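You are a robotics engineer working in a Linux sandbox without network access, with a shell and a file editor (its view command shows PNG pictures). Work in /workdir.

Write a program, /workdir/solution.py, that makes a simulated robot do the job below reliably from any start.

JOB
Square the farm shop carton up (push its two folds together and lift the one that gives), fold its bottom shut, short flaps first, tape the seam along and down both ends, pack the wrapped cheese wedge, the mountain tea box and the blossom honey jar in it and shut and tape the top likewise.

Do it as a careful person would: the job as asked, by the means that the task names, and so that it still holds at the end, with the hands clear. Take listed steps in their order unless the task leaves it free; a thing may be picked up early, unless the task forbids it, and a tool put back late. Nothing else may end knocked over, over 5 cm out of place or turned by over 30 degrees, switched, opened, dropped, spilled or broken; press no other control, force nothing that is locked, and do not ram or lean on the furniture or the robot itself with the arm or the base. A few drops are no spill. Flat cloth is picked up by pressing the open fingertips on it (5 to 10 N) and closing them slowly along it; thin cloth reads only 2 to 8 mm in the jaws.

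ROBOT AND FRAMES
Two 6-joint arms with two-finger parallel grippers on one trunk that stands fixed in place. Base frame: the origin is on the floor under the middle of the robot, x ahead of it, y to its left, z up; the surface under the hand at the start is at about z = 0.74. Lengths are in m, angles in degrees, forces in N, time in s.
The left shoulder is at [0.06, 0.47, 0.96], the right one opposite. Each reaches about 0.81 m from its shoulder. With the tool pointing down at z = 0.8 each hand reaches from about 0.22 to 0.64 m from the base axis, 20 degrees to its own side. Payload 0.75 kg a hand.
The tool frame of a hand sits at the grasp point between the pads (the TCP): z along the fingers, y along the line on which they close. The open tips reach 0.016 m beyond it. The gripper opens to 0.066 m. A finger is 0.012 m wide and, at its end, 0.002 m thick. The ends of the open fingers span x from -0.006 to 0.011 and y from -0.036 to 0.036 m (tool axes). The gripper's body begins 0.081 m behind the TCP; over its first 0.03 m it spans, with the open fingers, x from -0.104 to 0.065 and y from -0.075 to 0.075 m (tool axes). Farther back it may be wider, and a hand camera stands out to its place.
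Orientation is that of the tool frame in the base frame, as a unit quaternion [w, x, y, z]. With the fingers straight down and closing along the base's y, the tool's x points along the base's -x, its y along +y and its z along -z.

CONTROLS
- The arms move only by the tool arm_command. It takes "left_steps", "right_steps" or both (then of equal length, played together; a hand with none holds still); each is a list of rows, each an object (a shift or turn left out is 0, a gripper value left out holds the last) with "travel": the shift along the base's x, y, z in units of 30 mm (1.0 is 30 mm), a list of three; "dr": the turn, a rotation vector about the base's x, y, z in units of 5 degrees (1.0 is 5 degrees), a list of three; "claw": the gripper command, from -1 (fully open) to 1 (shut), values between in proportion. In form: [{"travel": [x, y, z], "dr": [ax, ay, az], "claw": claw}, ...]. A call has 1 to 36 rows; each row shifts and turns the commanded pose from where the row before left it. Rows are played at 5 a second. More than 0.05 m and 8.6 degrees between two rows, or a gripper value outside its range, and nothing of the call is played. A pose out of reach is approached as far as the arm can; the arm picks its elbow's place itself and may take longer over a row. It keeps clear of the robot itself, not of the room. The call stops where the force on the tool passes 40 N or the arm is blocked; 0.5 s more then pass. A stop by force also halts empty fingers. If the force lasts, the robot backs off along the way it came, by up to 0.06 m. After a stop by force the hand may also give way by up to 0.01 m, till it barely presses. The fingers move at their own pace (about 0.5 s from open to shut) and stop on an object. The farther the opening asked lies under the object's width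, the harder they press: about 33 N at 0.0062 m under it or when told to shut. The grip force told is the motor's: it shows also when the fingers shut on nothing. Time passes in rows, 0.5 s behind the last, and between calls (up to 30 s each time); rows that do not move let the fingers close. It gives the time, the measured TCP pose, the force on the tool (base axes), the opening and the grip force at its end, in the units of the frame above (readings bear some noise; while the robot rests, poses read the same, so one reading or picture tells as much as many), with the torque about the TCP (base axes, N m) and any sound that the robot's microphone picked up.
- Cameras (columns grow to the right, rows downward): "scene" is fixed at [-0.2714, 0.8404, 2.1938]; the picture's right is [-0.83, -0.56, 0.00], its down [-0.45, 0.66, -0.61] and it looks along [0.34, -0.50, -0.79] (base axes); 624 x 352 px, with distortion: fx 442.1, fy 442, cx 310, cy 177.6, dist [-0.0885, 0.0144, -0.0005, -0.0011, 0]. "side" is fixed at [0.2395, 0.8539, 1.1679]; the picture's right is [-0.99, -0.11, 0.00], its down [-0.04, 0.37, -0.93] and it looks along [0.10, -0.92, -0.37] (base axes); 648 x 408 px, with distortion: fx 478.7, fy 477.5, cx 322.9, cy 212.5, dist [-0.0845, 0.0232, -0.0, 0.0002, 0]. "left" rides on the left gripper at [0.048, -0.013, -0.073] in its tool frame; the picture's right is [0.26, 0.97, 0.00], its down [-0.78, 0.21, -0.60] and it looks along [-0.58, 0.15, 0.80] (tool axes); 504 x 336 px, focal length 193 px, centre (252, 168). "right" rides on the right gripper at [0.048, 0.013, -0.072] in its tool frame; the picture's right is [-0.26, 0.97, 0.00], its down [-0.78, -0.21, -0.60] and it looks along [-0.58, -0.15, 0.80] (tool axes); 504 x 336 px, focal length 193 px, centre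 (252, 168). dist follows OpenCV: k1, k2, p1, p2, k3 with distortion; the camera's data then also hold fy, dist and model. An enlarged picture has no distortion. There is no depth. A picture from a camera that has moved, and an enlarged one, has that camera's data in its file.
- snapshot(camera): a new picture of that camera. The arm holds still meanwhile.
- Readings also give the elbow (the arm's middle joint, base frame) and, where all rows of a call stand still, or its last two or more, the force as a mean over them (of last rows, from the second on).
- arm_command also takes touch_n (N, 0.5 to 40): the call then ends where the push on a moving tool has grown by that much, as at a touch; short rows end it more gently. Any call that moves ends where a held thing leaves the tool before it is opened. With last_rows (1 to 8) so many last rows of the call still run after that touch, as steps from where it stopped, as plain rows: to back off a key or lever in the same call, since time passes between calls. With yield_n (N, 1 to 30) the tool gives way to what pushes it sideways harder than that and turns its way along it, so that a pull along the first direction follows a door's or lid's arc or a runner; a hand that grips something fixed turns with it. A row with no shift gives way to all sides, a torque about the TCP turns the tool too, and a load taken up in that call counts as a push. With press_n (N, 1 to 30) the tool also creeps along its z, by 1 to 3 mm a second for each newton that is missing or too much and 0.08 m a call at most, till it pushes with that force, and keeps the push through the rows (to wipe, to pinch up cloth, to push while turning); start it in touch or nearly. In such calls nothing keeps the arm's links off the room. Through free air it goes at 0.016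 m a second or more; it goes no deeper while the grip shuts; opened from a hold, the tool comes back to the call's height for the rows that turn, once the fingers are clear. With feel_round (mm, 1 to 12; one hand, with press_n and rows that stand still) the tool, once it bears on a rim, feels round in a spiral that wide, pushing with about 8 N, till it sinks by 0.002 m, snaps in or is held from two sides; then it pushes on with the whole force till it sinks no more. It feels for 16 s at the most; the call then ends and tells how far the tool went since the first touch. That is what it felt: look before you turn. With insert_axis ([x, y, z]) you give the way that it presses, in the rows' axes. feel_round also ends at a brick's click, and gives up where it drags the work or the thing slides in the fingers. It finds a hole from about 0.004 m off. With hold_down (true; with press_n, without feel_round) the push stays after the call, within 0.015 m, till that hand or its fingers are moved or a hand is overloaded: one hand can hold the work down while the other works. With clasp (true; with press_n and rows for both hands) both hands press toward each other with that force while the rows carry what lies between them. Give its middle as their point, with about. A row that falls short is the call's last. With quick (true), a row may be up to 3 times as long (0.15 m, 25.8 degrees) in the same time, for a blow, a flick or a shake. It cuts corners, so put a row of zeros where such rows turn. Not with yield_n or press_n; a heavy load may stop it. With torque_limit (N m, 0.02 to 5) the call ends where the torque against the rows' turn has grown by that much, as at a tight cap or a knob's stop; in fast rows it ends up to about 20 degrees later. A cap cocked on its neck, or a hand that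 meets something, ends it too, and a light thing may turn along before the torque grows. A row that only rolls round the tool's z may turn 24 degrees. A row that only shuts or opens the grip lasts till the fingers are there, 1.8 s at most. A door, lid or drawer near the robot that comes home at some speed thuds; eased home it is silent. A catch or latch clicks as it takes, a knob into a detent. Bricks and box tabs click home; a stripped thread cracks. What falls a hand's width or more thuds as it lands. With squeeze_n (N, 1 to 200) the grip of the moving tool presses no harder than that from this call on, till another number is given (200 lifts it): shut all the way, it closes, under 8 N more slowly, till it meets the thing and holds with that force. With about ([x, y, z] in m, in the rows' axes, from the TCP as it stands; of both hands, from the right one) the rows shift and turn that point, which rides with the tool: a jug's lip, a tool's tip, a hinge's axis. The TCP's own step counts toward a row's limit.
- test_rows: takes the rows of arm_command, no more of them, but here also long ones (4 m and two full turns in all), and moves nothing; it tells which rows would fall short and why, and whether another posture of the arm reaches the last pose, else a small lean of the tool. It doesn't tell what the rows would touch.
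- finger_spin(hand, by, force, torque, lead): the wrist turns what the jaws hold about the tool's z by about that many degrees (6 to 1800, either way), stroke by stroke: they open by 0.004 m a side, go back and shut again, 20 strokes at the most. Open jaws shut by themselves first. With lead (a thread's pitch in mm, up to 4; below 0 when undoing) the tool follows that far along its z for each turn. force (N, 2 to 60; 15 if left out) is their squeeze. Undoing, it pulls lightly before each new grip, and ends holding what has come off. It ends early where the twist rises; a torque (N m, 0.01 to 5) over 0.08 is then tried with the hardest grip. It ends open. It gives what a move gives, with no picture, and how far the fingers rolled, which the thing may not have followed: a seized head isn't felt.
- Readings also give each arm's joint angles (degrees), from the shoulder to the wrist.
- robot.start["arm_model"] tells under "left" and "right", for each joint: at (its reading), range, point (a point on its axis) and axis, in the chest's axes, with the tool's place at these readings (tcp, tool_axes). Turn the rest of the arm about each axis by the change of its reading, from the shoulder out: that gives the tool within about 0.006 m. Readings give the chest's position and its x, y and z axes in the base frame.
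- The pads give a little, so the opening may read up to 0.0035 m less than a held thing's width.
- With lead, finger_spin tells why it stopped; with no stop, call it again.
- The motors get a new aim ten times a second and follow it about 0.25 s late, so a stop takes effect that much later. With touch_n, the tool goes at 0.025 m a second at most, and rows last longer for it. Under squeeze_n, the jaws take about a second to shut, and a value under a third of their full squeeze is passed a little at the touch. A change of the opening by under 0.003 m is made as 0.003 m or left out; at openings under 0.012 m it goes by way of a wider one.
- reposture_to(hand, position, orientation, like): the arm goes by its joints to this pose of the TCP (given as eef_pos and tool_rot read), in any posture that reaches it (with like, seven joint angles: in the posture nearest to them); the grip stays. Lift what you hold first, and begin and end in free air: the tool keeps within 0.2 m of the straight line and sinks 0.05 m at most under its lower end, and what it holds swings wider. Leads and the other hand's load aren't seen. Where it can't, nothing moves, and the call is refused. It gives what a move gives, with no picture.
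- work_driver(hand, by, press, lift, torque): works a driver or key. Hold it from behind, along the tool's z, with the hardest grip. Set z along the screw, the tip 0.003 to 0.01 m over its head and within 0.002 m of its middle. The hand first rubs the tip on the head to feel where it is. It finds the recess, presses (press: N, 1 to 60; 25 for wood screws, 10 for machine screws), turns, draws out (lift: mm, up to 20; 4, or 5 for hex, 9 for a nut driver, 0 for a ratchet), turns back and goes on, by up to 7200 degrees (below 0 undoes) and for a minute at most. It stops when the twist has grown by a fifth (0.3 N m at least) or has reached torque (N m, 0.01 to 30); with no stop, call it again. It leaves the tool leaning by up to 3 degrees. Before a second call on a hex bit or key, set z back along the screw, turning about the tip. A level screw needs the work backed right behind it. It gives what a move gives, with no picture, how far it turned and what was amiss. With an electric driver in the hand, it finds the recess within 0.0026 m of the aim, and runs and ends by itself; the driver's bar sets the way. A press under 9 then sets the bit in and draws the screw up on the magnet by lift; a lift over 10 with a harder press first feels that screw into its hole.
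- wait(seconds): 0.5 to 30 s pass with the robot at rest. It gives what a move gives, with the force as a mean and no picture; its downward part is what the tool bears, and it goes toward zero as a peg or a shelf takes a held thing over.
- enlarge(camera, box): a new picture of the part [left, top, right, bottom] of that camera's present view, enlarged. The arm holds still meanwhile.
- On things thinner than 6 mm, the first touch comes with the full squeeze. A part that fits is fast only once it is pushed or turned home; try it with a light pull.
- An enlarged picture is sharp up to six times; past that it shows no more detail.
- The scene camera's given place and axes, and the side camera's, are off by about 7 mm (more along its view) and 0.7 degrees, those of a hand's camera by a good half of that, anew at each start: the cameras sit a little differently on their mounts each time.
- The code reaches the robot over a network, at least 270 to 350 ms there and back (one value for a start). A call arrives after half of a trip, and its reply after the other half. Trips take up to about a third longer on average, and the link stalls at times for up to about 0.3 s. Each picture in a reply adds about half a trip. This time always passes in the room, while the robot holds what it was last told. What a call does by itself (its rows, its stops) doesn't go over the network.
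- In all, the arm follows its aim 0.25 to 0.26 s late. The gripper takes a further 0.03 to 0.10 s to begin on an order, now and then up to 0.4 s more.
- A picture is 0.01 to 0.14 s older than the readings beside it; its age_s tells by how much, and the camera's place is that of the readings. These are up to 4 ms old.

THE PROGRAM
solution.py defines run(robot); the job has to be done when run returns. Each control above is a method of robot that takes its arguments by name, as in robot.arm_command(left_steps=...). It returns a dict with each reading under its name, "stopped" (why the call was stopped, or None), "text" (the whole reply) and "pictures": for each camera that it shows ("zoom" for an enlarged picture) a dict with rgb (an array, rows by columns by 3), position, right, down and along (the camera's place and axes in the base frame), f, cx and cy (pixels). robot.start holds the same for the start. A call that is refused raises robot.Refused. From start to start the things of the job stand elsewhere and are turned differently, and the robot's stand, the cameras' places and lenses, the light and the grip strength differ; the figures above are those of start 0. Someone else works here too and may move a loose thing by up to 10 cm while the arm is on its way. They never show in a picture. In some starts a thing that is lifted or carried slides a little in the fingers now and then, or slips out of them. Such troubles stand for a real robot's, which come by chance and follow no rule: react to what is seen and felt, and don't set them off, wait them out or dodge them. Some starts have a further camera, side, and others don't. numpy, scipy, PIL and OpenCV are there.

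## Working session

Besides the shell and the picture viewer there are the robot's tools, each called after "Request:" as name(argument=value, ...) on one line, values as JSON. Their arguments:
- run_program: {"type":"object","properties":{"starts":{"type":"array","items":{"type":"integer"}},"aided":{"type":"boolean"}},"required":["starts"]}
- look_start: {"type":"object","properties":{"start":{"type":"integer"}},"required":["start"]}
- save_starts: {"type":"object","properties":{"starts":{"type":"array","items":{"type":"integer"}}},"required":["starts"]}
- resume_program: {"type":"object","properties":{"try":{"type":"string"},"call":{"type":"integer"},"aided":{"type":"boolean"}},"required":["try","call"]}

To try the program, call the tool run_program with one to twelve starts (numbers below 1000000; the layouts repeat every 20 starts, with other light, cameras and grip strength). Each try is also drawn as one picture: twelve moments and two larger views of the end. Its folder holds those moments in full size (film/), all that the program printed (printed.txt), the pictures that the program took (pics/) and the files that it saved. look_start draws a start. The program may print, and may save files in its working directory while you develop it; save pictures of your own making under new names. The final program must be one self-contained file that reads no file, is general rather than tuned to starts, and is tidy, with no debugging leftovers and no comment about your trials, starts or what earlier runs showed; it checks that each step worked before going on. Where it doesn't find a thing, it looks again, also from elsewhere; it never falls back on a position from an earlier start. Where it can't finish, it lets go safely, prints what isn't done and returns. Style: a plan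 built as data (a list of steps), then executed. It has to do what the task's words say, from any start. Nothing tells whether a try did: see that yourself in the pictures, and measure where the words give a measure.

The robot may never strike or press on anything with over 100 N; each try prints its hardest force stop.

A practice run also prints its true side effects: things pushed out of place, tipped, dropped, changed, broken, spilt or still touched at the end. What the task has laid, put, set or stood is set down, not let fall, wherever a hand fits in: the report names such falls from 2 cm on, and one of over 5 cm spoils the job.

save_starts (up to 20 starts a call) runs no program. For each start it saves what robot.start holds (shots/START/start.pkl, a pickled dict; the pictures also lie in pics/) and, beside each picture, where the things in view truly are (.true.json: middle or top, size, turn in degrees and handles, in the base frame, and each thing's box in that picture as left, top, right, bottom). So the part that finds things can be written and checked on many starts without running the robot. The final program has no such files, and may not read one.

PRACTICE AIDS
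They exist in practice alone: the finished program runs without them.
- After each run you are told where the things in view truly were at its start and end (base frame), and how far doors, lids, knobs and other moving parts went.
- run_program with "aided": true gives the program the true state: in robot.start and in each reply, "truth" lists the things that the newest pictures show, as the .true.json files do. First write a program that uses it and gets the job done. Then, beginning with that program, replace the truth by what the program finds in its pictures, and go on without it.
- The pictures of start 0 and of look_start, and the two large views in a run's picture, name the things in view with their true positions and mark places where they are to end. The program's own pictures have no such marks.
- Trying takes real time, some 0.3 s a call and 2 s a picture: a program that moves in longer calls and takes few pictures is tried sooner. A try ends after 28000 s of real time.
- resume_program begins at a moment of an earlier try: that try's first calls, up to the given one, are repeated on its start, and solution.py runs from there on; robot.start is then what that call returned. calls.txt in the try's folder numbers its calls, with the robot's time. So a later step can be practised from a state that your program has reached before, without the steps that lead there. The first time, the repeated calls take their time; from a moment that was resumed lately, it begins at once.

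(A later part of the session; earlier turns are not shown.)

```bash
cd /workdir; cat src/a_geom.py src/b_arms.py
```

```text
"""Squares, tapes, packs and closes the farm shop carton with a two-armed robot.

The robot calibrates its arms on the flat carton, finds every thing by fitting a model's outline
to the pictures of its hand cameras, and works through PLAN, checking each step as it goes.
Lengths are in metres, angles in degrees, forces in newtons.
"""
import itertools
from dataclasses import dataclass, field, replace
from functools import partial

import cv2
import numpy as np
from scipy.ndimage import binary_fill_holes, map_coordinates
from scipy.optimize import least_squares
from scipy.spatial import ConvexHull
from scipy.spatial.transform import Rotation


class Failed(Exception):
    """A step could not be done, or its check showed that it had not worked."""


# ---------------------------------------------------------------------------------------------
# Geometry
# ---------------------------------------------------------------------------------------------

X, Y, Z = np.eye(3)
DOWN = np.diag([-1.0, 1.0, -1.0])       # fingers straight down, closing along y
TABLE = 0.74
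SIDES = {"left": 1, "right": -1}


def vec(*values):
    return np.array(values, float)


def sin(angle):
    return np.sin(np.radians(angle))


def cos(angle):
    return np.cos(np.radians(angle))


def norm(v):
    return float(np.linalg.norm(v))


def wrap(angle, period=360):
    return (angle + period / 2) % period - period / 2


def heading(v):
    return float(np.degrees(np.arctan2(v[1], v[0])))


def rx(angle):
    c, s = cos(angle), sin(angle)
    return np.array([[1, 0, 0], [0, c, -s], [0, s, c]])


def ry(angle):
    c, s = cos(angle), sin(angle)
    return np.array([[c, 0, s], [0, 1, 0], [-s, 0, c]])


def rz(angle):
    c, s = cos(angle), sin(angle)
    return np.array([[c, -s, 0], [s, c, 0], [0, 0, 1]])


def turn(rotation_vector):
    return cv2.Rodrigues(np.radians(np.asarray(rotation_vector, float)))[0]


def turn_of(matrix):
    return np.degrees(Rotation.from_matrix(matrix).as_rotvec())


def leaning(toward, tilt, yaw):
    """A hand turned by yaw whose fingers lean from the vertical by tilt, toward a heading."""
    return turn(tilt * vec(sin(toward), -cos(toward), 0)) @ rz(yaw) @ DOWN


def block(xs, ys, zs):
    return np.array(list(itertools.product(xs, ys, zs)), float)


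def rounded(xs, ys, zs, radius):
    """A block with rounded edges."""
    ball = block((-1, 0, 1), (-1, 0, 1), (-1, 0, 1))
    ball = ball[ball.any(1)]
    cores = block(*((low + radius, high - radius) for low, high in (xs, ys, zs)))
    points = (cores[:, None] + radius * ball / np.linalg.norm(ball, axis=1, keepdims=True)).reshape(-1, 3)
    return points[ConvexHull(points).vertices]


def drum(x, y, radius, zs, corners=24):
    angles = np.arange(corners) * 360 / corners
    return np.array([[x + radius * cos(a), y + radius * sin(a), z] for z in zs for a in angles])


@dataclass(frozen=True)
class Pose:
    """A pose of a tool; as a waypoint it may also set the opening and a force to push with."""
    p: np.ndarray
    R: np.ndarray
    opening: float = None
    push: np.ndarray = field(default_factory=lambda: np.zeros(3))

    def __add__(self, shift):
        return replace(self, p=self.p + shift)

    def __matmul__(self, inner):
        return replace(inner, p=self.place(inner.p), R=self.R @ inner.R)

    def but(self, **changes):
        return replace(self, **changes)

    def place(self, points):
        return np.asarray(points) @ self.R.T + self.p

    def back(self, distance):
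        return self + self.R[:, 2] * -distance

    @property
    def inverted(self):
        return Pose(-self.p @ self.R, self.R.T)


# ---------------------------------------------------------------------------------------------
# The arms' kinematics and the shape of a hand
# ---------------------------------------------------------------------------------------------

SHOULDER = {"left": vec(0.06, 0.47, 0.96), "right": vec(0.06, -0.47, 0.96)}
JOINT_SIGN = {"left": vec(-1, 1, 1, -1, 1, -1), "right": np.ones(6)}
UPPER_ARM, FOREARM, HAND = vec(0.0596, 0, 0.3), 0.3, 0.1997
EASY_RANGE = vec((-120, 120), (-40, 66), (28, 146), (-160, 160), (13, 112), (-162, 162))
STRETCH = 0.6                           # the farthest that a wrist gets from its shoulder
WIDE = 0.066
TIP = vec(0.0025, 0, 0.016)             # midway between the two fingertips
HAND_POINTS = np.concatenate([
    block([-0.003, 0.008], [-0.035, 0.035], [0.016]),                   # fingertips
    block([-0.012, 0.016], [-0.044, 0.044], [-0.006]),
    block([-0.024, 0.024], [-0.059, 0, 0.059], [-0.04]),                # knuckles
    block([-0.03, 0.03], [-0.076, -0.038, 0, 0.038, 0.076], [-0.078]),  # rail
    block([-0.115, -0.07], [-0.022, 0.022], [-0.1, -0.143]),            # camera bracket
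    block([-0.035, 0.035], [-0.035, 0.035], [-0.14, -0.2])])            # wrist


def chain(side, q):
    """The tool's pose, and a point on each joint's axis with that axis, for joint angles q."""
    base = rz(q[0])
    upper = base @ ry(q[1])
    fore = upper @ ry(q[2] - 90)
    rolled = fore @ rx(q[3])
    hand = rolled @ ry(q[4])
    shoulder = SHOULDER[side]
    elbow = shoulder + upper @ UPPER_ARM
    wrist = elbow + fore[:, 0] * FOREARM
    pose = Pose(wrist + hand[:, 0] * HAND, hand @ rx(q[5]) @ ry(90))
    points = np.array([shoulder, shoulder, elbow, wrist, wrist, wrist])
    return pose, points, np.array([Z, base[:, 1], base[:, 1], fore[:, 0], rolled[:, 1], hand[:, 0]])


def forward(side, q):
    return chain(side, q)[0]


def inverse(side, pose):
    """The joint angles for a pose, with the elbow up and the wrist bent down; None if too far."""
    w = pose.p - pose.R[:, 2] * HAND - SHOULDER[side]
    out, upper = np.hypot(w[0], w[1]), norm(UPPER_ARM)
    spread = (upper ** 2 + w @ w - FOREARM ** 2) / (2 * upper * norm(w))
    if spread > 1:
        return None
    slant = np.degrees(np.arctan2(out, w[2]) - np.arccos(spread))
    q1, q2 = heading(w), slant - heading(UPPER_ARM[[2, 0]])
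    pitch = heading([out - upper * sin(slant), upper * cos(slant) - w[2]])
    m = (rz(q1) @ ry(pitch)).T @ pose.R @ ry(-90)
    q5 = np.degrees(np.arccos(np.clip(m[0, 0], -1, 1)))
    return vec(q1, q2, pitch + 90 - q2, heading([-m[2, 0], m[1, 0]]), q5, heading([m[0, 2], m[0, 1]]))


def reachable(side, *poses):
    """Whether the arm takes these poses with room to spare in every joint."""
    joints = [inverse(side, pose) for pose in poses]
    return all(q is not None and (q > EASY_RANGE[:, 0]).all() and (q < EASY_RANGE[:, 1]).all()
               for q in joints)


def tips_at(point, R, spot=TIP, **more):
    """The pose that puts a spot of the hand, by default between the fingertips, on a point."""
    return Pose(np.asarray(point, float) - R @ spot, R, **more)


def lowest(pose):
    return pose.place(HAND_POINTS)[:, 2].min()


def raised(side, pose, height):
    """The pose lifted till no part of the hand is below a height, and drawn in to stay in reach."""
    pose = pose + Z * max(0, height - lowest(pose))
    outward = (pose.back(HAND).p - SHOULDER[side]) * (1, 1, 0)
    rise = pose.back(HAND).p[2] - SHOULDER[side][2]
    return pose + outward * min(0, np.sqrt(max(STRETCH ** 2 - rise ** 2, 0)) / norm(outward) - 1)


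# ---------------------------------------------------------------------------------------------
# Moving the arms
# ---------------------------------------------------------------------------------------------

JOINT_PLAY = vec(0.16, 0.56, 0.48, 0.19, 0.24, 0.18)    # degrees by which a joint trails its order
JOINT_SAG = vec(0, 0.09, 0.07, 0.5, 0.4, 1.0)           # degrees per N m of the arm's own weight
JOINT_GIVE = vec(0.45, 0.2, 0.2, 0.6, 0.55, 0.8)        # degrees per N m of a load or a push
ROWS_PER_CALL = 36

# An arm's errors: its joints' offsets, its base's tilt and shift, its camera's turn and shift.
OFFSETS, BASE_TILT, BASE_SHIFT = slice(0, 6), slice(6, 8), slice(8, 11)
CAMERA_TURN, CAMERA_SHIFT = slice(11, 14), slice(14, 17)
ERROR_SPREAD = np.r_[2, 0.5, 0.5, 3, 3, 3, [0.25] * 2, [0.003] * 3, [0.35] * 3, [0.003] * 3]


def true_pose(side, joints, errors):
    tool, tilt = forward(side, joints + errors[OFFSETS]), turn([*errors[BASE_TILT], 0])
    return Pose(SHOULDER[side] + errors[BASE_SHIFT] + tilt @ (tool.p - SHOULDER[side]), tilt @ tool.R)


def true_joints(side, pose, errors):
    back = turn([*errors[BASE_TILT], 0]).T
    return inverse(side, Pose(SHOULDER[side] + back @ (pose.p - SHOULDER[side] - errors[BASE_SHIFT]),
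                              back @ pose.R))


def joint_torques(side, q, forces):
    """The torque on each joint from (point, force, number of joints that carry it) entries."""
    _, points, axes = chain(side, q)
    torques = np.zeros(6)
    for point, force, carried_by in forces:
        torques[:carried_by] += (axes * np.cross(point - points, force)).sum(1)[:carried_by]
    return torques


def own_weight(side, q):
    pose, (shoulder, _, elbow, wrist, _, _), _ = chain(side, q)
    masses = [(0.3 * shoulder + 0.7 * elbow, 0.8, 2), (0.65 * elbow + 0.35 * wrist, 0.32, 3),
              (0.2 * elbow + 0.8 * wrist, 0.41, 4), (pose.place([0, 0, -0.16]), 0.12, 5),
              (pose.place([-0.02, 0, -0.09]), 0.6, 6)]
    return joint_torques(side, q, [(at, -9.81 * mass * Z, n) for at, mass, n in masses])


class Arm:
    """One arm: turns true poses into orders, allowing for its joints' offsets, play and give."""

    def __init__(self, side, start):
        self.side = side
        self.errors = np.zeros_like(ERROR_SPREAD)
        self.load = (0.0, TIP)          # mass in the hand, and where it acts
        self.contact = TIP              # where pushes act
        self.take_reading(start)
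        self.restart()
        self.order = forward(side, self.joints - JOINT_SAG * own_weight(side, self.joints))
        self.camera = mounting(self, start["pictures"][side])

    def take_reading(self, reply):
        side = self.side
        w, x, y, z = reply[side + "_tool_rot"]
        self.read = Pose(vec(*reply[side + "_eef_pos"]), Rotation.from_quat([x, y, z, w]).as_matrix())
        self.joints = np.delete(vec(*reply[side + "_joint angles"]), 2) * JOINT_SIGN[side]
        self.opening = reply[side + "_grip_width"]

    def restart(self):
        """After a stop the robot takes the pose that it has reached as its order."""
        self.order, self.aim = self.read, self.pose
        self.drag, self.trim = np.zeros(6), np.zeros(6)

    @property
    def pose(self):
        return true_pose(self.side, self.joints, self.errors)

    @property
    def lag(self):
        """How far the tool is from where it was sent."""
        return self.pose.p - self.aim.p

    def correct(self, share):
        error = np.r_[self.lag, turn_of(self.pose.R @ self.aim.R.T)]
        if norm(error[:3]) < 0.04:
            self.trim -= share * error

    def row_to(self, target):
        """The row that takes the tool to a nearby true pose."""
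        side = self.side
        before, q = true_joints(side, self.aim, self.errors), true_joints(side, target, self.errors)
        if q is None:
            raise Failed(f"a pose is out of the {side} arm's reach")
        if before is not None:
            self.drag = np.clip(self.drag + wrap(q - before) / 0.3, -1, 1)
        mass, middle = self.load
        effort = joint_torques(side, q, [(target.place(self.contact), target.push, 6),
                                         (target.place(middle), 9.81 * mass * Z, 6)])
        wanted = forward(side, q - self.errors[OFFSETS] + JOINT_PLAY * self.drag
                         - JOINT_SAG * own_weight(side, q) + JOINT_GIVE * effort)
        shift = wanted.p + self.trim[:3] - self.order.p
        spin = turn_of(turn(self.trim[3:]) @ wanted.R @ self.order.R.T)
        shift *= min(1, 0.049 / (norm(shift) + 1e-9))
        spin *= min(1, 8.5 / (norm(spin) + 1e-9))
        self.order, self.aim = Pose(self.order.p + shift, turn(spin) @ self.order.R), target
        row = {"travel": (shift / 0.03).tolist(), "dr": (spin / 5).tolist()}
        if target.opening is not None:
            row["claw"] = claw(target.opening)
        return row


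def mounting(arm, picture):
    """The pose of a hand's camera in its tool frame."""
    tool = forward(arm.side, arm.joints)
    axes = Rotation.from_matrix(np.array([picture[key] for key in ("right", "down", "along")]).T)
    return Pose(tool.R.T @ (picture["position"] - tool.p), tool.R.T @ axes.as_matrix())


def claw(opening):
    return float(np.clip(1 - 2 * opening / WIDE, -1, 1))


def between(a, b, share):
    return Pose(a.p + (b.p - a.p) * share, turn(turn_of(b.R @ a.R.T) * share) @ a.R, b.opening,
                a.push + (b.push - a.push) * share)


class Rig:
    """Both arms and the robot's controls."""

    def __init__(self, robot):
        self.robot = robot
        self.arms = {side: Arm(side, robot.start) for side in SIDES}
        self.heard = ""

    def __getitem__(self, side):
        return self.arms[side]

    def send(self, control, **arguments):
        """Calls a control; returns whether it ran to its end."""
        try:
            reply = getattr(self.robot, control)(**arguments)
        except self.robot.Refused as refusal:
            raise Failed(f"the robot refused a call: {refusal}")
        for arm in self.arms.values():
            arm.take_reading(reply)
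        self.heard += reply["text"].partition("heard")[2].partition("\n")[0]
        return not reply["stopped"] and "out of reach" not in reply["text"]

    def move(self, *ways, step=0.03, swing=7, rest=0, free=0.5, must=True):
        """Moves in straight lines through waypoints, each a dict of poses by side.

        step and swing limit each row, and rest adds rows that stand still. free is the share of
        the remaining error that later moves make up for: 0 where a hand touches something.
        Returns whether the move ran to its end; with must, a stop is a failure.
        """
        last = {side: self[side].aim for way in ways for side in way}
        rows = []
        for way in ways:
            count = max(1, *(int(np.ceil(max(norm(pose.p - last[side].p) / step,
                                             norm(turn_of(pose.R @ last[side].R.T)) / swing) - 1e-6))
                             for side, pose in way.items()))
            rows += [{side: between(last[side], way.get(side, last[side]), k / count) for side in last}
                     for k in range(1, count + 1)]
            last.update(way)
        if any(true_joints(side, pose, self[side].errors) is None for row in rows for side, pose in row.items()):
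            raise Failed("a move leads out of the arms' reach")
        rows += [last] * rest
        for first in range(0, len(rows), ROWS_PER_CALL):
            steps = {side + "_steps": [self[side].row_to(row[side])
                                       for row in rows[first:first + ROWS_PER_CALL]] for side in last}
            if not self.send("arm_command", **steps):
                for side in last:
                    self[side].restart()
                if must:
                    raise Failed("an arm was stopped on its way")
                return False
        for side in last:
            self[side].correct(free)
        return True

    def travel(self, targets, above=0.0, free=0.5):
        """Swings by the joints to far poses, with the hands no lower than at either end of the way.

        Each hand first rises to the height `above`, and comes down from there at the end.
        """
        starts = {side: self[side].aim for side in targets}
        high = [{side: raised(side, pose, above) for side, pose in end.items()} for end in (starts, targets)]
        ends = {side: [inverse(side, end[side]) for end in high] for side in targets}
        if any(q is None for pair in ends.values() for q in pair):
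            raise Failed("a pose is out of the arms' reach")
        count = int(max(np.abs(b - a).max() for a, b in ends.values()) / 5) + 1
        ways = [{side: pose.but(opening=None, push=np.zeros(3)) for side, pose in high[0].items()}]
        for k in range(1, count + 1):
            ways.append({})
            for side, (a, b) in ends.items():
                pose = forward(side, a + (b - a) * k / count)
                floor = min(lowest(end[side]) for end in high)
                ways[-1][side] = raised(side, pose.but(opening=targets[side].opening), floor)
        ways += [{side: between(high[1][side], pose, k / 10) for side, pose in targets.items()}
                 for k in range(1, 10) if any(high[1][side].p[2] > pose.p[2] + 0.1 for side, pose in targets.items())]
        self.move(*ways, targets, step=0.03, swing=8, rest=2, free=free)

    def grip(self, side, opening, squeeze=200):
        """Sets the opening, waits for the fingers and returns the opening that they reached."""
        rows = [{"claw": claw(opening)}] + [{}] * (2 if opening else 6)
        self.send("arm_command", **{side + "_steps": rows}, squeeze_n=squeeze)
        return self[side].opening

    def wait(self, seconds):
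        self.send("wait", seconds=seconds)

    def look(self, side):
        return View(self[side], self.robot.snapshot(camera=side)["pictures"][side])
```

```bash
cd /workdir; cat src/c_vision.py src/d1_find.py
```

```text
# ---------------------------------------------------------------------------------------------
# Seeing: pictures, and fitting a thing's outline to them
# ---------------------------------------------------------------------------------------------

COLOURS = {     # ranges of hue (degrees) and saturation
    "card": ((24, 39), (0.23, 0.58)),
    "yellow": ((38.5, 70), (0.2, 0.64)),
    "gold": ((33.5, 58), (0.55, 1)),
    "green": ((85, 175), (0.13, 1)),
    "red": ((-15, 14), (0.42, 1)),
    "tape": ((17, 37), (0.57, 1))}
LABELLED = ("yellow", "green")          # things of these colours bear white print
PLATFORM = block([-0.2, 0.19], [-0.66, 0.66], [0.79, 0.835])


class View:
    """A picture from a hand camera, with its colours made neutral and the robot masked out."""

    def __init__(self, arm, picture):
        self.arm, self.joints, self.tool = arm, arm.joints, arm.pose
        self.on_hand = mounting(arm, picture)
        self.focal, self.centre = picture["f"], vec(picture["cx"], picture["cy"]) - 0.5
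        rgb = cv2.GaussianBlur(picture["rgb"].astype(np.float32), (0, 0), 0.6) + 1
        tints = (rgb / rgb.mean(2, keepdims=True))[(rgb.min(2) > 50) & (rgb.max(2) < 235)][::7]
        cast = np.ones(3)
        for within in (0.2, 0.1, 0.05):
            cast = np.median(np.r_[[cast], tints[np.abs(tints - cast).max(1) < within]], axis=0)
        rgb = (rgb / cast).astype(np.float32)
        hue, self.saturation, self.value = cv2.split(cv2.cvtColor(rgb, cv2.COLOR_RGB2HSV))
        self.hue, self.chroma = wrap(hue), rgb - rgb.mean(2, keepdims=True)
        finger = np.r_[block([-0.006, 0.011], [-0.003, 0.005], [0.018]),
                       block([-0.028, 0.028], [0.003, 0.029], [-0.045])] + Y * arm.opening / 2
        self.known = self.value > 35
        for solid in (self.tool.place(finger), self.tool.place(finger * (1, -1, 1)), PLATFORM):
            self.known &= ~self.cover([solid])
        self.maps = {}

    def camera(self, errors=None):
        """The camera's true pose, by the arm's known errors or by trial ones."""
        errors = self.arm.errors if errors is None else errors
        tool = true_pose(self.arm.side, self.joints, errors)
        return Pose(tool.place(self.on_hand.p + errors[CAMERA_SHIFT]),
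                    tool.R @ turn(errors[CAMERA_TURN]) @ self.on_hand.R)

    def project(self, points, camera=None):
        camera = camera or self.camera()
        local = (points - camera.p) @ camera.R
        return self.centre + self.focal * local[..., :2] / np.maximum(local[..., 2:], 0.005)

    def on_level(self, pixel, height):
        """The point at a given height that a pixel shows."""
        camera = self.camera()
        ray = camera.R @ np.r_[(pixel - self.centre) / self.focal, 1]
        return camera.p + ray * (height - camera.p[2]) / min(ray[2], -0.01)

    def cover(self, solids, camera=None):
        """The pixels that convex solids cover."""
        camera = camera or self.camera()
        mask = np.zeros(self.value.shape, np.uint8)
        for corners in solids:
            depth = (corners - camera.p) @ camera.R[:, 2] - 0.005
            cuts = [a + (b - a) * da / (da - db) for a, da in zip(corners[depth > 0], depth[depth > 0])
                    for b, db in zip(corners[depth <= 0], depth[depth <= 0])]
            if depth.max() > 0:
                pixels = self.project(np.array([*corners[depth > 0], *cuts]), camera)
                cv2.fillConvexPoly(mask, cv2.convexHull(np.int32(pixels * 4)), 1, shift=2)
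        return mask > 0

    def evidence(self, colour):
        """For each pixel 1 where it has the colour, -1 where it has not and 0 where it is hidden."""
        if colour not in self.maps:
            hues, saturations = COLOURS[colour]
            mask = ((hues[0] < self.hue) & (self.hue < hues[1]) & (self.value > (25 if colour == "red" else 42))
                    & (saturations[0] < self.saturation) & (self.saturation <= saturations[1]))
            mask = cv2.medianBlur(mask.astype(np.uint8), 3) > 0
            if colour in LABELLED:
                mask = binary_fill_holes(mask)
            telling = (self.value > 65 * (colour != "red")) & ((self.value < 240) | (colour not in LABELLED))
            self.maps[colour] = np.where(mask, 1, -1 * telling).astype(np.float32) * self.known
        return self.maps[colour]


def sample(image, pixels):
    return map_coordinates(image, [pixels[..., 1], pixels[..., 0]], order=1)


def outline(view, parts, camera):
    """Points on the outline of convex parts: the two corners that each lies between, its share of
    the way from one to the other, its outward normal in the picture and its part's colour."""
    rows, first = [], 0
    covers = {colour: view.cover([c for other, c in parts if other == colour], camera).astype(np.float32)
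              for colour in {colour for colour, _ in parts}}
    for colour, corners in parts:
        pixels = view.project(corners, camera)
        hull = cv2.convexHull(pixels.astype(np.float32), returnPoints=False)[:, 0]
        ahead = (corners - camera.p) @ camera.R[:, 2] > 0.01
        for a, b in zip(hull, np.roll(hull, -1)):
            side = pixels[b] - pixels[a]
            count = min(int(norm(side) / 6 + 0.7), 60) * (ahead[a] and ahead[b])
            rows += [(first + a, first + b, (k + 0.5) / count, side[1] / norm(side), -side[0] / norm(side),
                      list(COLOURS).index(colour)) for k in range(count)]
        first += len(corners)
    rows = np.array(rows).reshape(-1, 6)
    beyond = view.project(points_of(rows, parts), camera) + 3 * rows[:, 3:5]
    for colour, cover in covers.items():
        rows[(rows[:, 5] == list(COLOURS).index(colour)) & (sample(cover, beyond) > 0.5), 5] = -1
    return rows[rows[:, 5] >= 0]


def points_of(rows, parts):
    corners = np.concatenate([corners for _, corners in parts])
    a, b, share = corners[rows[:, 0].astype(int)], corners[rows[:, 1].astype(int)], rows[:, 2:3]
    return a + (b - a) * share


def match_edges(view, parts, camera, reach):
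    """The outline's points that have an edge of their colour within reach (pixels), where those
    edges lie, and how many points are in plain sight."""
    rows = outline(view, parts, camera)
    pixels, normals = view.project(points_of(rows, parts), camera), rows[:, 3:5]
    steps = np.arange(-reach - 3, reach + 4)
    lines = pixels[:, None] + steps[:, None] * normals[:, None]
    profile = np.zeros(lines.shape[:2])
    for k in np.unique(rows[:, 5]):
        profile[rows[:, 5] == k] = sample(view.evidence(list(COLOURS)[int(k)]), lines[rows[:, 5] == k])
    pairs = (profile[:, 1:] + profile[:, :-1]) / 2
    strength = np.minimum(pairs[:, :-5], -pairs[:, 5:])
    best = (np.minimum(strength, 0.7) - 0.2 * np.abs(steps[3:-3]) / reach).argmax(1)
    found = strength[np.arange(len(rows)), best] > 0.5
    near = steps[3:-3][best, None] + np.arange(-3.5, 3.6, 0.5)
    lines = pixels[:, None] + near[..., None] * normals[:, None]
    tones = np.stack([sample(view.chroma[..., k], lines) for k in range(3)], axis=2)
    change = np.linalg.norm(tones[:, 2:] - tones[:, :-2], axis=2)
    weight = np.maximum(change - 0.5 * change.max(1, keepdims=True, initial=0), 0) + 1e-9
    edges = pixels + normals * ((weight * near[:, 1:-1]).sum(1) / weight.sum(1))[:, None]
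    in_sight = np.abs(profile[:, [reach, -reach - 1]]).min(1) > 0.9
    return rows[found], edges[found], int((in_sight | found).sum())


@dataclass
class Fit:
    values: np.ndarray
    matched: np.ndarray     # by view: points of the outline that lie on an edge
    in_sight: np.ndarray    # by view: points of the outline that are not hidden

    @property
    def support(self):
        return self.matched.sum() / (self.in_sight.sum() + 5)


def fit_outline(views, shape, guess, spread, reaches=(14, 7, 3), cameras=None):
    """Adjusts the values of shape(values), a list of (colour, corners), till its outline lies on
    the views' edges. spread says how far each value is likely to be from its guess."""
    fixed = [view.camera() for view in views]
    cameras = cameras or (lambda _: fixed)
    guess, spread = np.asarray(guess, float), np.asarray(spread, float)

    def misses(scaled):
        values = guess + scaled * spread
        parts = shape(values)
        return [((view.project(points_of(rows, parts), camera) - edges) * rows[:, 3:5]).sum(1)
                for view, camera, (rows, edges, _) in zip(views, cameras(values), matches)]

    def costs(scaled):
        pixels = np.concatenate(misses(scaled))
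        return np.r_[pixels / (1 + (pixels / slack) ** 2) ** 0.35, 2 * scaled]

    scaled = np.zeros(len(guess))
    for reach in reaches:
        values, slack = guess + scaled * spread, reach / 3
        parts = shape(values)
        matches = [match_edges(view, parts, camera, reach) for view, camera in zip(views, cameras(values))]
        scaled = least_squares(costs, scaled, max_nfev=5).x
    return Fit(guess + scaled * spread, np.array([(np.abs(m) < 1.5).sum() for m in misses(scaled)]),
               np.array([count for _, _, count in matches]))


def covered(views, parts):
    """The evidence for the parts' colours in all the pixels that they cover."""
    return np.concatenate([view.evidence(colour)[view.cover([c for other, c in parts if other == colour])]
                           for view in views for colour in {colour for colour, _ in parts}])


def overlap(views, parts):
    evidence = covered(views, parts)
    return evidence.sum() / (evidence.size + 100)


def blobs(view, colour, height):
    """Where over the table the larger patches of a colour lie, if they are at a given height."""
    _, _, stats, middles = cv2.connectedComponentsWithStats((view.evidence(colour) > 0).astype(np.uint8))
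    order = [k for k in np.argsort(-stats[:, 4]) if k and stats[k, 4] > 60]
    spots = [view.on_level(middles[k], height) for k in order]
    return [spot[:2] for spot in spots if 0.15 < spot[0] < 0.8 and -0.9 < spot[1] < 0.55][:5]


# ---------------------------------------------------------------------------------------------
# The things of the job
# ---------------------------------------------------------------------------------------------

LENGTH, WIDTH, FLAP, BOARD = 0.22, 0.15, 0.075, 0.003       # the carton's inner measures
LONG_HINGE, SHORT_HINGE = 0.051, 0.047                      # from its middle along its height
FLAT = 2.3                                                  # its corner's angle while it lies flat
UPRIGHT, BOTTOM_UP = 0.7925, 0.8665                         # its middle's height, on its bottom or on flaps
LYING = np.array([Y, Z, X]).T


def carton_parts(frame, corner, upper=(0, 0, 0, 0), lower=0):
    """The carton's walls and flaps. The frame's x is along its length and z toward the upper flaps,
    whose angles are given in the order -y, +x, +y, -x; corner is the angle between its walls."""
    across = vec(-cos(corner), sin(corner), 0) * WIDTH / 2
    posts = [s * X * LENGTH / 2 + t * across for s, t in ((-1, -1), (1, -1), (1, 1), (-1, 1))]
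    solids = []
    for k, angle in enumerate(upper):
        start, end = posts[k], posts[(k + 1) % 4]
        length, hinge = norm(end - start), (LONG_HINGE, SHORT_HINGE)[k % 2]
        wall = Pose(start, rz(heading(end - start)))
        solids.append(wall.place(block([0, length], [-BOARD, 0], [-hinge, hinge])))
        flap = block([BOARD, length - BOARD], [-BOARD / 2, BOARD / 2], [0, FLAP])
        for end, fold in ((1, angle), (-1, lower)):
            solids.append(wall.place((flap @ rx(fold) + vec(0, -BOARD / 2, hinge)) * (1, 1, end)))
    return [("card", frame.place(solid)) for solid in solids]


def lying_frame(x, y, yaw, corner):
    return Pose(vec(x, y, TABLE + BOARD + sin(corner) * WIDTH / 2), rz(yaw) @ LYING)


def lying_carton(values):
    return carton_parts(lying_frame(*values), values[3])


def table_frame(place):
    return Pose(vec(place[0], place[1], TABLE), rz(place[2]))


@dataclass(eq=False)
class Thing:
    """A rigid thing on the table; its place is its x, y and yaw."""
    name: str
    parts: list                 # (colour, corners) in its own frame; it is spotted by the first
    turns: range                # the yaws from which it is fitted
    room: np.ndarray            # half its length, half its width, and its height
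    grip: np.ndarray = None     # where the TCP holds it, in its own frame
    grip_turns: tuple = None    # the hand's yaws about it
    grip_width: float = None

    def shape(self, place):
        return self.posed(table_frame(place))

    def posed(self, frame):
        return [(colour, frame.place(corners)) for colour, corners in self.parts]

    def footprint(self, place):
        return table_frame(place).place(block(np.linspace(-1, 1, 7), (-1, 0, 1), [0]) * self.room)

    def touches(self, place, points, margin):
        frame = table_frame(place)
        return bool((np.abs((points - frame.p) @ frame.R) < self.room + margin).all(1).any())


CHEESE = Thing("cheese wedge", [("yellow", np.r_[block([-0.0595], [-0.0265, 0.0265], [0, 0.038]),
                                                 block([0.0595], [-0.012, 0.012], [0, 0.038])])],
               range(0, 360, 20), vec(0.06, 0.026, 0.04), vec(-0.008, 0, 0.03), (0, 180), 0.04)
TEA = Thing("tea box", [("green", block([-0.0545, 0.0545], [-0.0255, 0.0255], [0, 0.039]))],
            range(0, 180, 20), vec(0.055, 0.026, 0.04), vec(0, 0, 0.03), (0, 180), 0.051)
JAR = Thing("honey jar", [("gold", drum(0, 0, 0.021, [0.043, 0.062]))],
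            range(1), vec(0.026, 0.026, 0.062), vec(0, 0, 0.05), tuple(range(0, 360, 30)), 0.043)
HANDLE = rounded((-0.192, -0.0575), (-0.039, -0.015), (0.012, 0.046), 0.006)
GUN = Thing("tape gun", [("red", drum(0, 0, 0.0364, [0.053, 0.054])), ("tape", drum(0, 0, 0.0538, [0.004, 0.054])),
                         ("red", HANDLE)],
            range(0, 360, 15), vec(0.19, 0.075, 0.06), vec(-0.0817, -0.027, 0.019), (180, 187, 173, 194), 0.023)
FLAT_CARTON = Thing("flat carton", [(colour, corners - Z * TABLE) for colour, corners in lying_carton((0, 0, 0, FLAT))],
                    range(-90, 90, 15), vec(0.127, 0.187, 0.012))
GOODS = (CHEESE, TEA, JAR)
ROLLER = vec(0.1053, -0.0618, 0.029)    # the middle of the gun's roller, in the gun's frame
ROLLER_RADIUS, ROLLER_HALF = 0.012, 0.025


def likely_places(views, thing):
    """Rough places of a thing, by how well it would cover patches of its colour, the best first."""
    colour, corners = thing.parts[0]
    shifts = block(*[(-0.05, 0, 0.05) if thing is FLAT_CARTON else [0]] * 2, [0])
    places = [np.r_[spot, yaw] + shift for spot in blobs(views[0], colour, TABLE + corners[:, 2].mean())
              for shift in shifts for yaw in thing.turns]
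    scores = np.array([covered(views, thing.shape(place)).sum() for place in places])
    return [places[k] for k in np.argsort(-scores)[:5] if scores[k] > 0]


def search(views, thing, known=None):
    """The place of a thing as the views show it, or None if its outline has too little support.
    Of yaws that look alike, it gives the one nearest to that of a known place."""
    def shape(values):
        return thing.posed(table_frame(values) + Z * values[3])

    def filled(fit):
        return overlap(views, [part for part in shape(fit.values) if part[0] == thing.parts[0][0]])

    guesses = likely_places(views, thing) + ([] if known is None else [known])
    fits = [fit_outline(views, shape, np.r_[place, 0], (0.05, 0.05, 30, 0.003), (20, 10, 5, 3)) for place in guesses]
    fits = [fit for fit in fits if fit.support > 0.55 and filled(fit) > 0.3 and abs(fit.values[3]) < 0.012]
    if not fits:
        return None
    x, y, yaw, _ = max(fits, key=lambda fit: (3 * fit.matched - fit.in_sight).sum()).values
    near = 0 if known is None else known[2]
    return vec(x, y, near + wrap(yaw - near, thing.turns.stop - thing.turns.start))


def calibrate(rig, views, guess):
    """Finds both arms' errors, and the flat carton's place, from views of that carton."""
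    def errors(values, side):
        return values[3:].reshape(2, -1)[list(SIDES).index(side)]

    fit = fit_outline(views, FLAT_CARTON.shape,
                      np.r_[guess, 0 * ERROR_SPREAD, 0 * ERROR_SPREAD],
                      np.r_[0.05, 0.05, 10, ERROR_SPREAD, ERROR_SPREAD], (40, 25, 15, 8, 4, 3, 3),
                      lambda values: [view.camera(errors(values, view.arm.side)) for view in views])
    for side in SIDES:
        rig[side].errors = errors(fit.values, side)
        rig[side].aim = rig[side].pose
    return fit


# ---------------------------------------------------------------------------------------------
# Choosing where to look from
# ---------------------------------------------------------------------------------------------

GAZE = ry(-16)                          # its z is the middle of what a hand camera sees past the fingers
PARK = {side: Pose(vec(0.3, 0.42 * s, 1.06), rz(-10 * s) @ DOWN, WIDE) for side, s in SIDES.items()}


def looking_at(arm, target, distance, toward, tilt, yaw):
    """The pose in which a hand's camera sees a target along a line that leans toward a heading."""
    sight = leaning(toward, tilt, yaw)
    return tips_at(target - sight[:, 2] * distance, sight @ GAZE.T, arm.camera.p, opening=WIDE)


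def viewpoints(arm, target, distances, floor):
    """All poses on a coarse grid from which a hand's camera has a clear view of a target."""
    poses = []
    for way in itertools.product(distances, range(0, 360, 30), (8, 25, 42), range(0, 360, 30)):
        pose = looking_at(arm, target, *way)
        points = pose.place(HAND_POINTS)
        if (points[:, 2].min() > floor and points[:, 0].max() < 0.56 and pose.place(arm.camera.p)[0] > 0.2
                and reachable(arm.side, pose)):
            poses.append(pose)
    return poses


def nearest(side, poses):
    """The pose whose posture is nearest to the parked one."""
    parked = inverse(side, PARK[side])
    return min(poses, key=lambda pose: norm(inverse(side, pose) - parked))


def most_varied(arm, poses, count):
    """So many of the poses, starting with the nearest, that their joint angles differ most."""
    joints = np.array([inverse(arm.side, pose) for pose in poses])
    gaps = np.linalg.norm((joints[:, None] - joints) * (1.5, 1.5, 1.5, 1, 1, 0.5), axis=2)
    chosen = [int(np.abs(joints - arm.joints).max(1).argmin())]
    while len(chosen) < count:
        chosen.append(int(gaps[chosen].min(0).argmax()))
    tour = [chosen.pop(0)]
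    while chosen:
        tour.append(chosen.pop(gaps[tour[-1], chosen].argmin()))
    return [poses[k] for k in tour]


# ---------------------------------------------------------------------------------------------
# Steps: finding the things
# ---------------------------------------------------------------------------------------------

@dataclass
class Held:
    """A thing in a hand."""
    side: str
    thing: Thing
    pose: Pose                  # in the tool frame
    taken_from: np.ndarray      # its place on the table


class Job:
    """What the steps share: the arms, and what has been seen of the things."""

    def __init__(self, robot):
        self.rig = Rig(robot)
        self.places = {}        # of the things that lie on the table
        self.held = None
        self.carton = None      # the squared carton's middle, with x along its seam and z up
        self.flaps = None       # the angles of its upper flaps
        self.gun_home = None    # the place where the tape gun is to be put back
        self.gun_grip = None    # the grip in which it was taken
        self.nudge = None       # what feeling and listening have added to the roller's aim


LOOKOUTS = {
    FLAT_CARTON: [(0.36, -0.22), (0.42, -0.1), (0.38, -0.4)],
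    GUN: [(0.38, -0.52), (0.33, -0.68), (0.52, -0.55), (0.35, -0.35)],
    **dict.fromkeys(GOODS, [(0.4, 0.17), (0.42, 0), (0.33, 0.3), (0.54, 0.2), (0.3, 0.06), (0.55, 0)])}
ALOFT = 1.01                    # a hand above this height is clear of all that is on the table


def look_at(rig, side, spot, distance=0.44, floor=ALOFT):
    """A hand's view of a spot on the table."""
    poses = viewpoints(rig[side], vec(spot[0], spot[1], TABLE), (distance, distance + 0.06), floor)
    if not poses:
        raise Failed(f"the {side} hand has no view of the table there")
    rig.travel({side: nearest(side, poses)}, above=floor)
    return rig.look(side)


def find(job, *things):
    """Looks from one lookout after another till it has seen where the things are."""
    missing = list(things)
    side = "left" if things[0] in GOODS else "right"
    for spot in LOOKOUTS[things[0]]:
        view = look_at(job.rig, side, spot)
        for thing in list(missing):
            place = search([view], thing)
            if place is not None and side == "right":
                place = search([look_at(job.rig, side, place, 0.34, 0.93), view], thing)
            if place is not None:
                job.places[thing] = place
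                missing.remove(thing)
        if not missing:
            return
    raise Failed("not found: the " + " and the ".join(thing.name for thing in missing))


def calibrate_arms(job):
    """Views the flat carton in many postures; how it seems to shift tells each arm's errors."""
    rig = job.rig
    rig.travel(PARK, above=ALOFT)
    for spot in LOOKOUTS[FLAT_CARTON]:
        guesses = likely_places([look_at(rig, "right", spot)], FLAT_CARTON)
        if not guesses:
            continue
        views, target = [], vec(max(guesses[0][0], 0.35), guesses[0][1], TABLE)
        for side in ("right", "left"):
            for pose in most_varied(rig[side], viewpoints(rig[side], target, (0.3, 0.38, 0.46, 0.54), 0.9), 9):
                rig.travel({side: pose})
                views.append(rig.look(side))
            rig.travel({side: PARK[side]})
        fit = calibrate(rig, views, max(guesses, key=lambda g: covered(views, FLAT_CARTON.shape(g)).sum()))
        if fit.support > 0.7:
            job.places[FLAT_CARTON] = fit.values[:3]
            return
    raise Failed("the flat carton was not seen well enough")


def watch(rig, sides=SIDES):
    """Lifts the hands to where their cameras overlook the carton, and returns their views."""
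    rig.travel({side: looking_at(rig[side], vec(0.37, -0.03, 0.86), 0.42, -70 * SIDES[side], 33, -60 * SIDES[side])
                for side in sides}, above=ALOFT)
    return [rig.look(side) for side in sides]


def fit_carton(views, shape, guesses, spread):
    """The carton's values from the best of some guesses, or from near them if it has been moved."""
    def best_fit(starts):
        return max((fit_outline(views, shape, start, spread, (20, 10, 5, 3)) for start in starts),
                   key=lambda fit: fit.support)

    fit = best_fit(guesses)
    if fit.support < 0.7:
        shifts = block(np.arange(-3, 4) * 0.035, np.arange(-3, 4) * 0.035, (-20, 0, 20))
        fit = best_fit([fit.values] + [max((np.r_[guess[:3] + shift, guess[3:]] for shift in shifts),
                                           key=lambda start: covered(views, shape(start)).sum())
                                       for guess in guesses])
    if fit.support < 0.5:
        raise Failed("the carton does not look as it should")
    return fit.values


def measure_carton(job, flaps=None, sides=SIDES):
    """Renews the standing carton's pose and its upper flaps' angles; returns its corner's angle."""
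    height = job.carton.p[2]

    def shape(values):
        frame = Pose(vec(values[0], values[1], height), rz(values[2]))
        return carton_parts(frame, values[3], values[4:], 90 * (height < BOTTOM_UP))

    guess = np.r_[job.carton.p[:2], heading(job.carton.R[:, 0]), 90, job.flaps if flaps is None else flaps]
    values = fit_carton(watch(job.rig, sides), shape, [guess], (0.03, 0.03, 10, 3, 10, 10, 10, 10))
    job.carton, job.flaps = Pose(vec(values[0], values[1], height), rz(values[2])), values[4:]
    return values[3]
```

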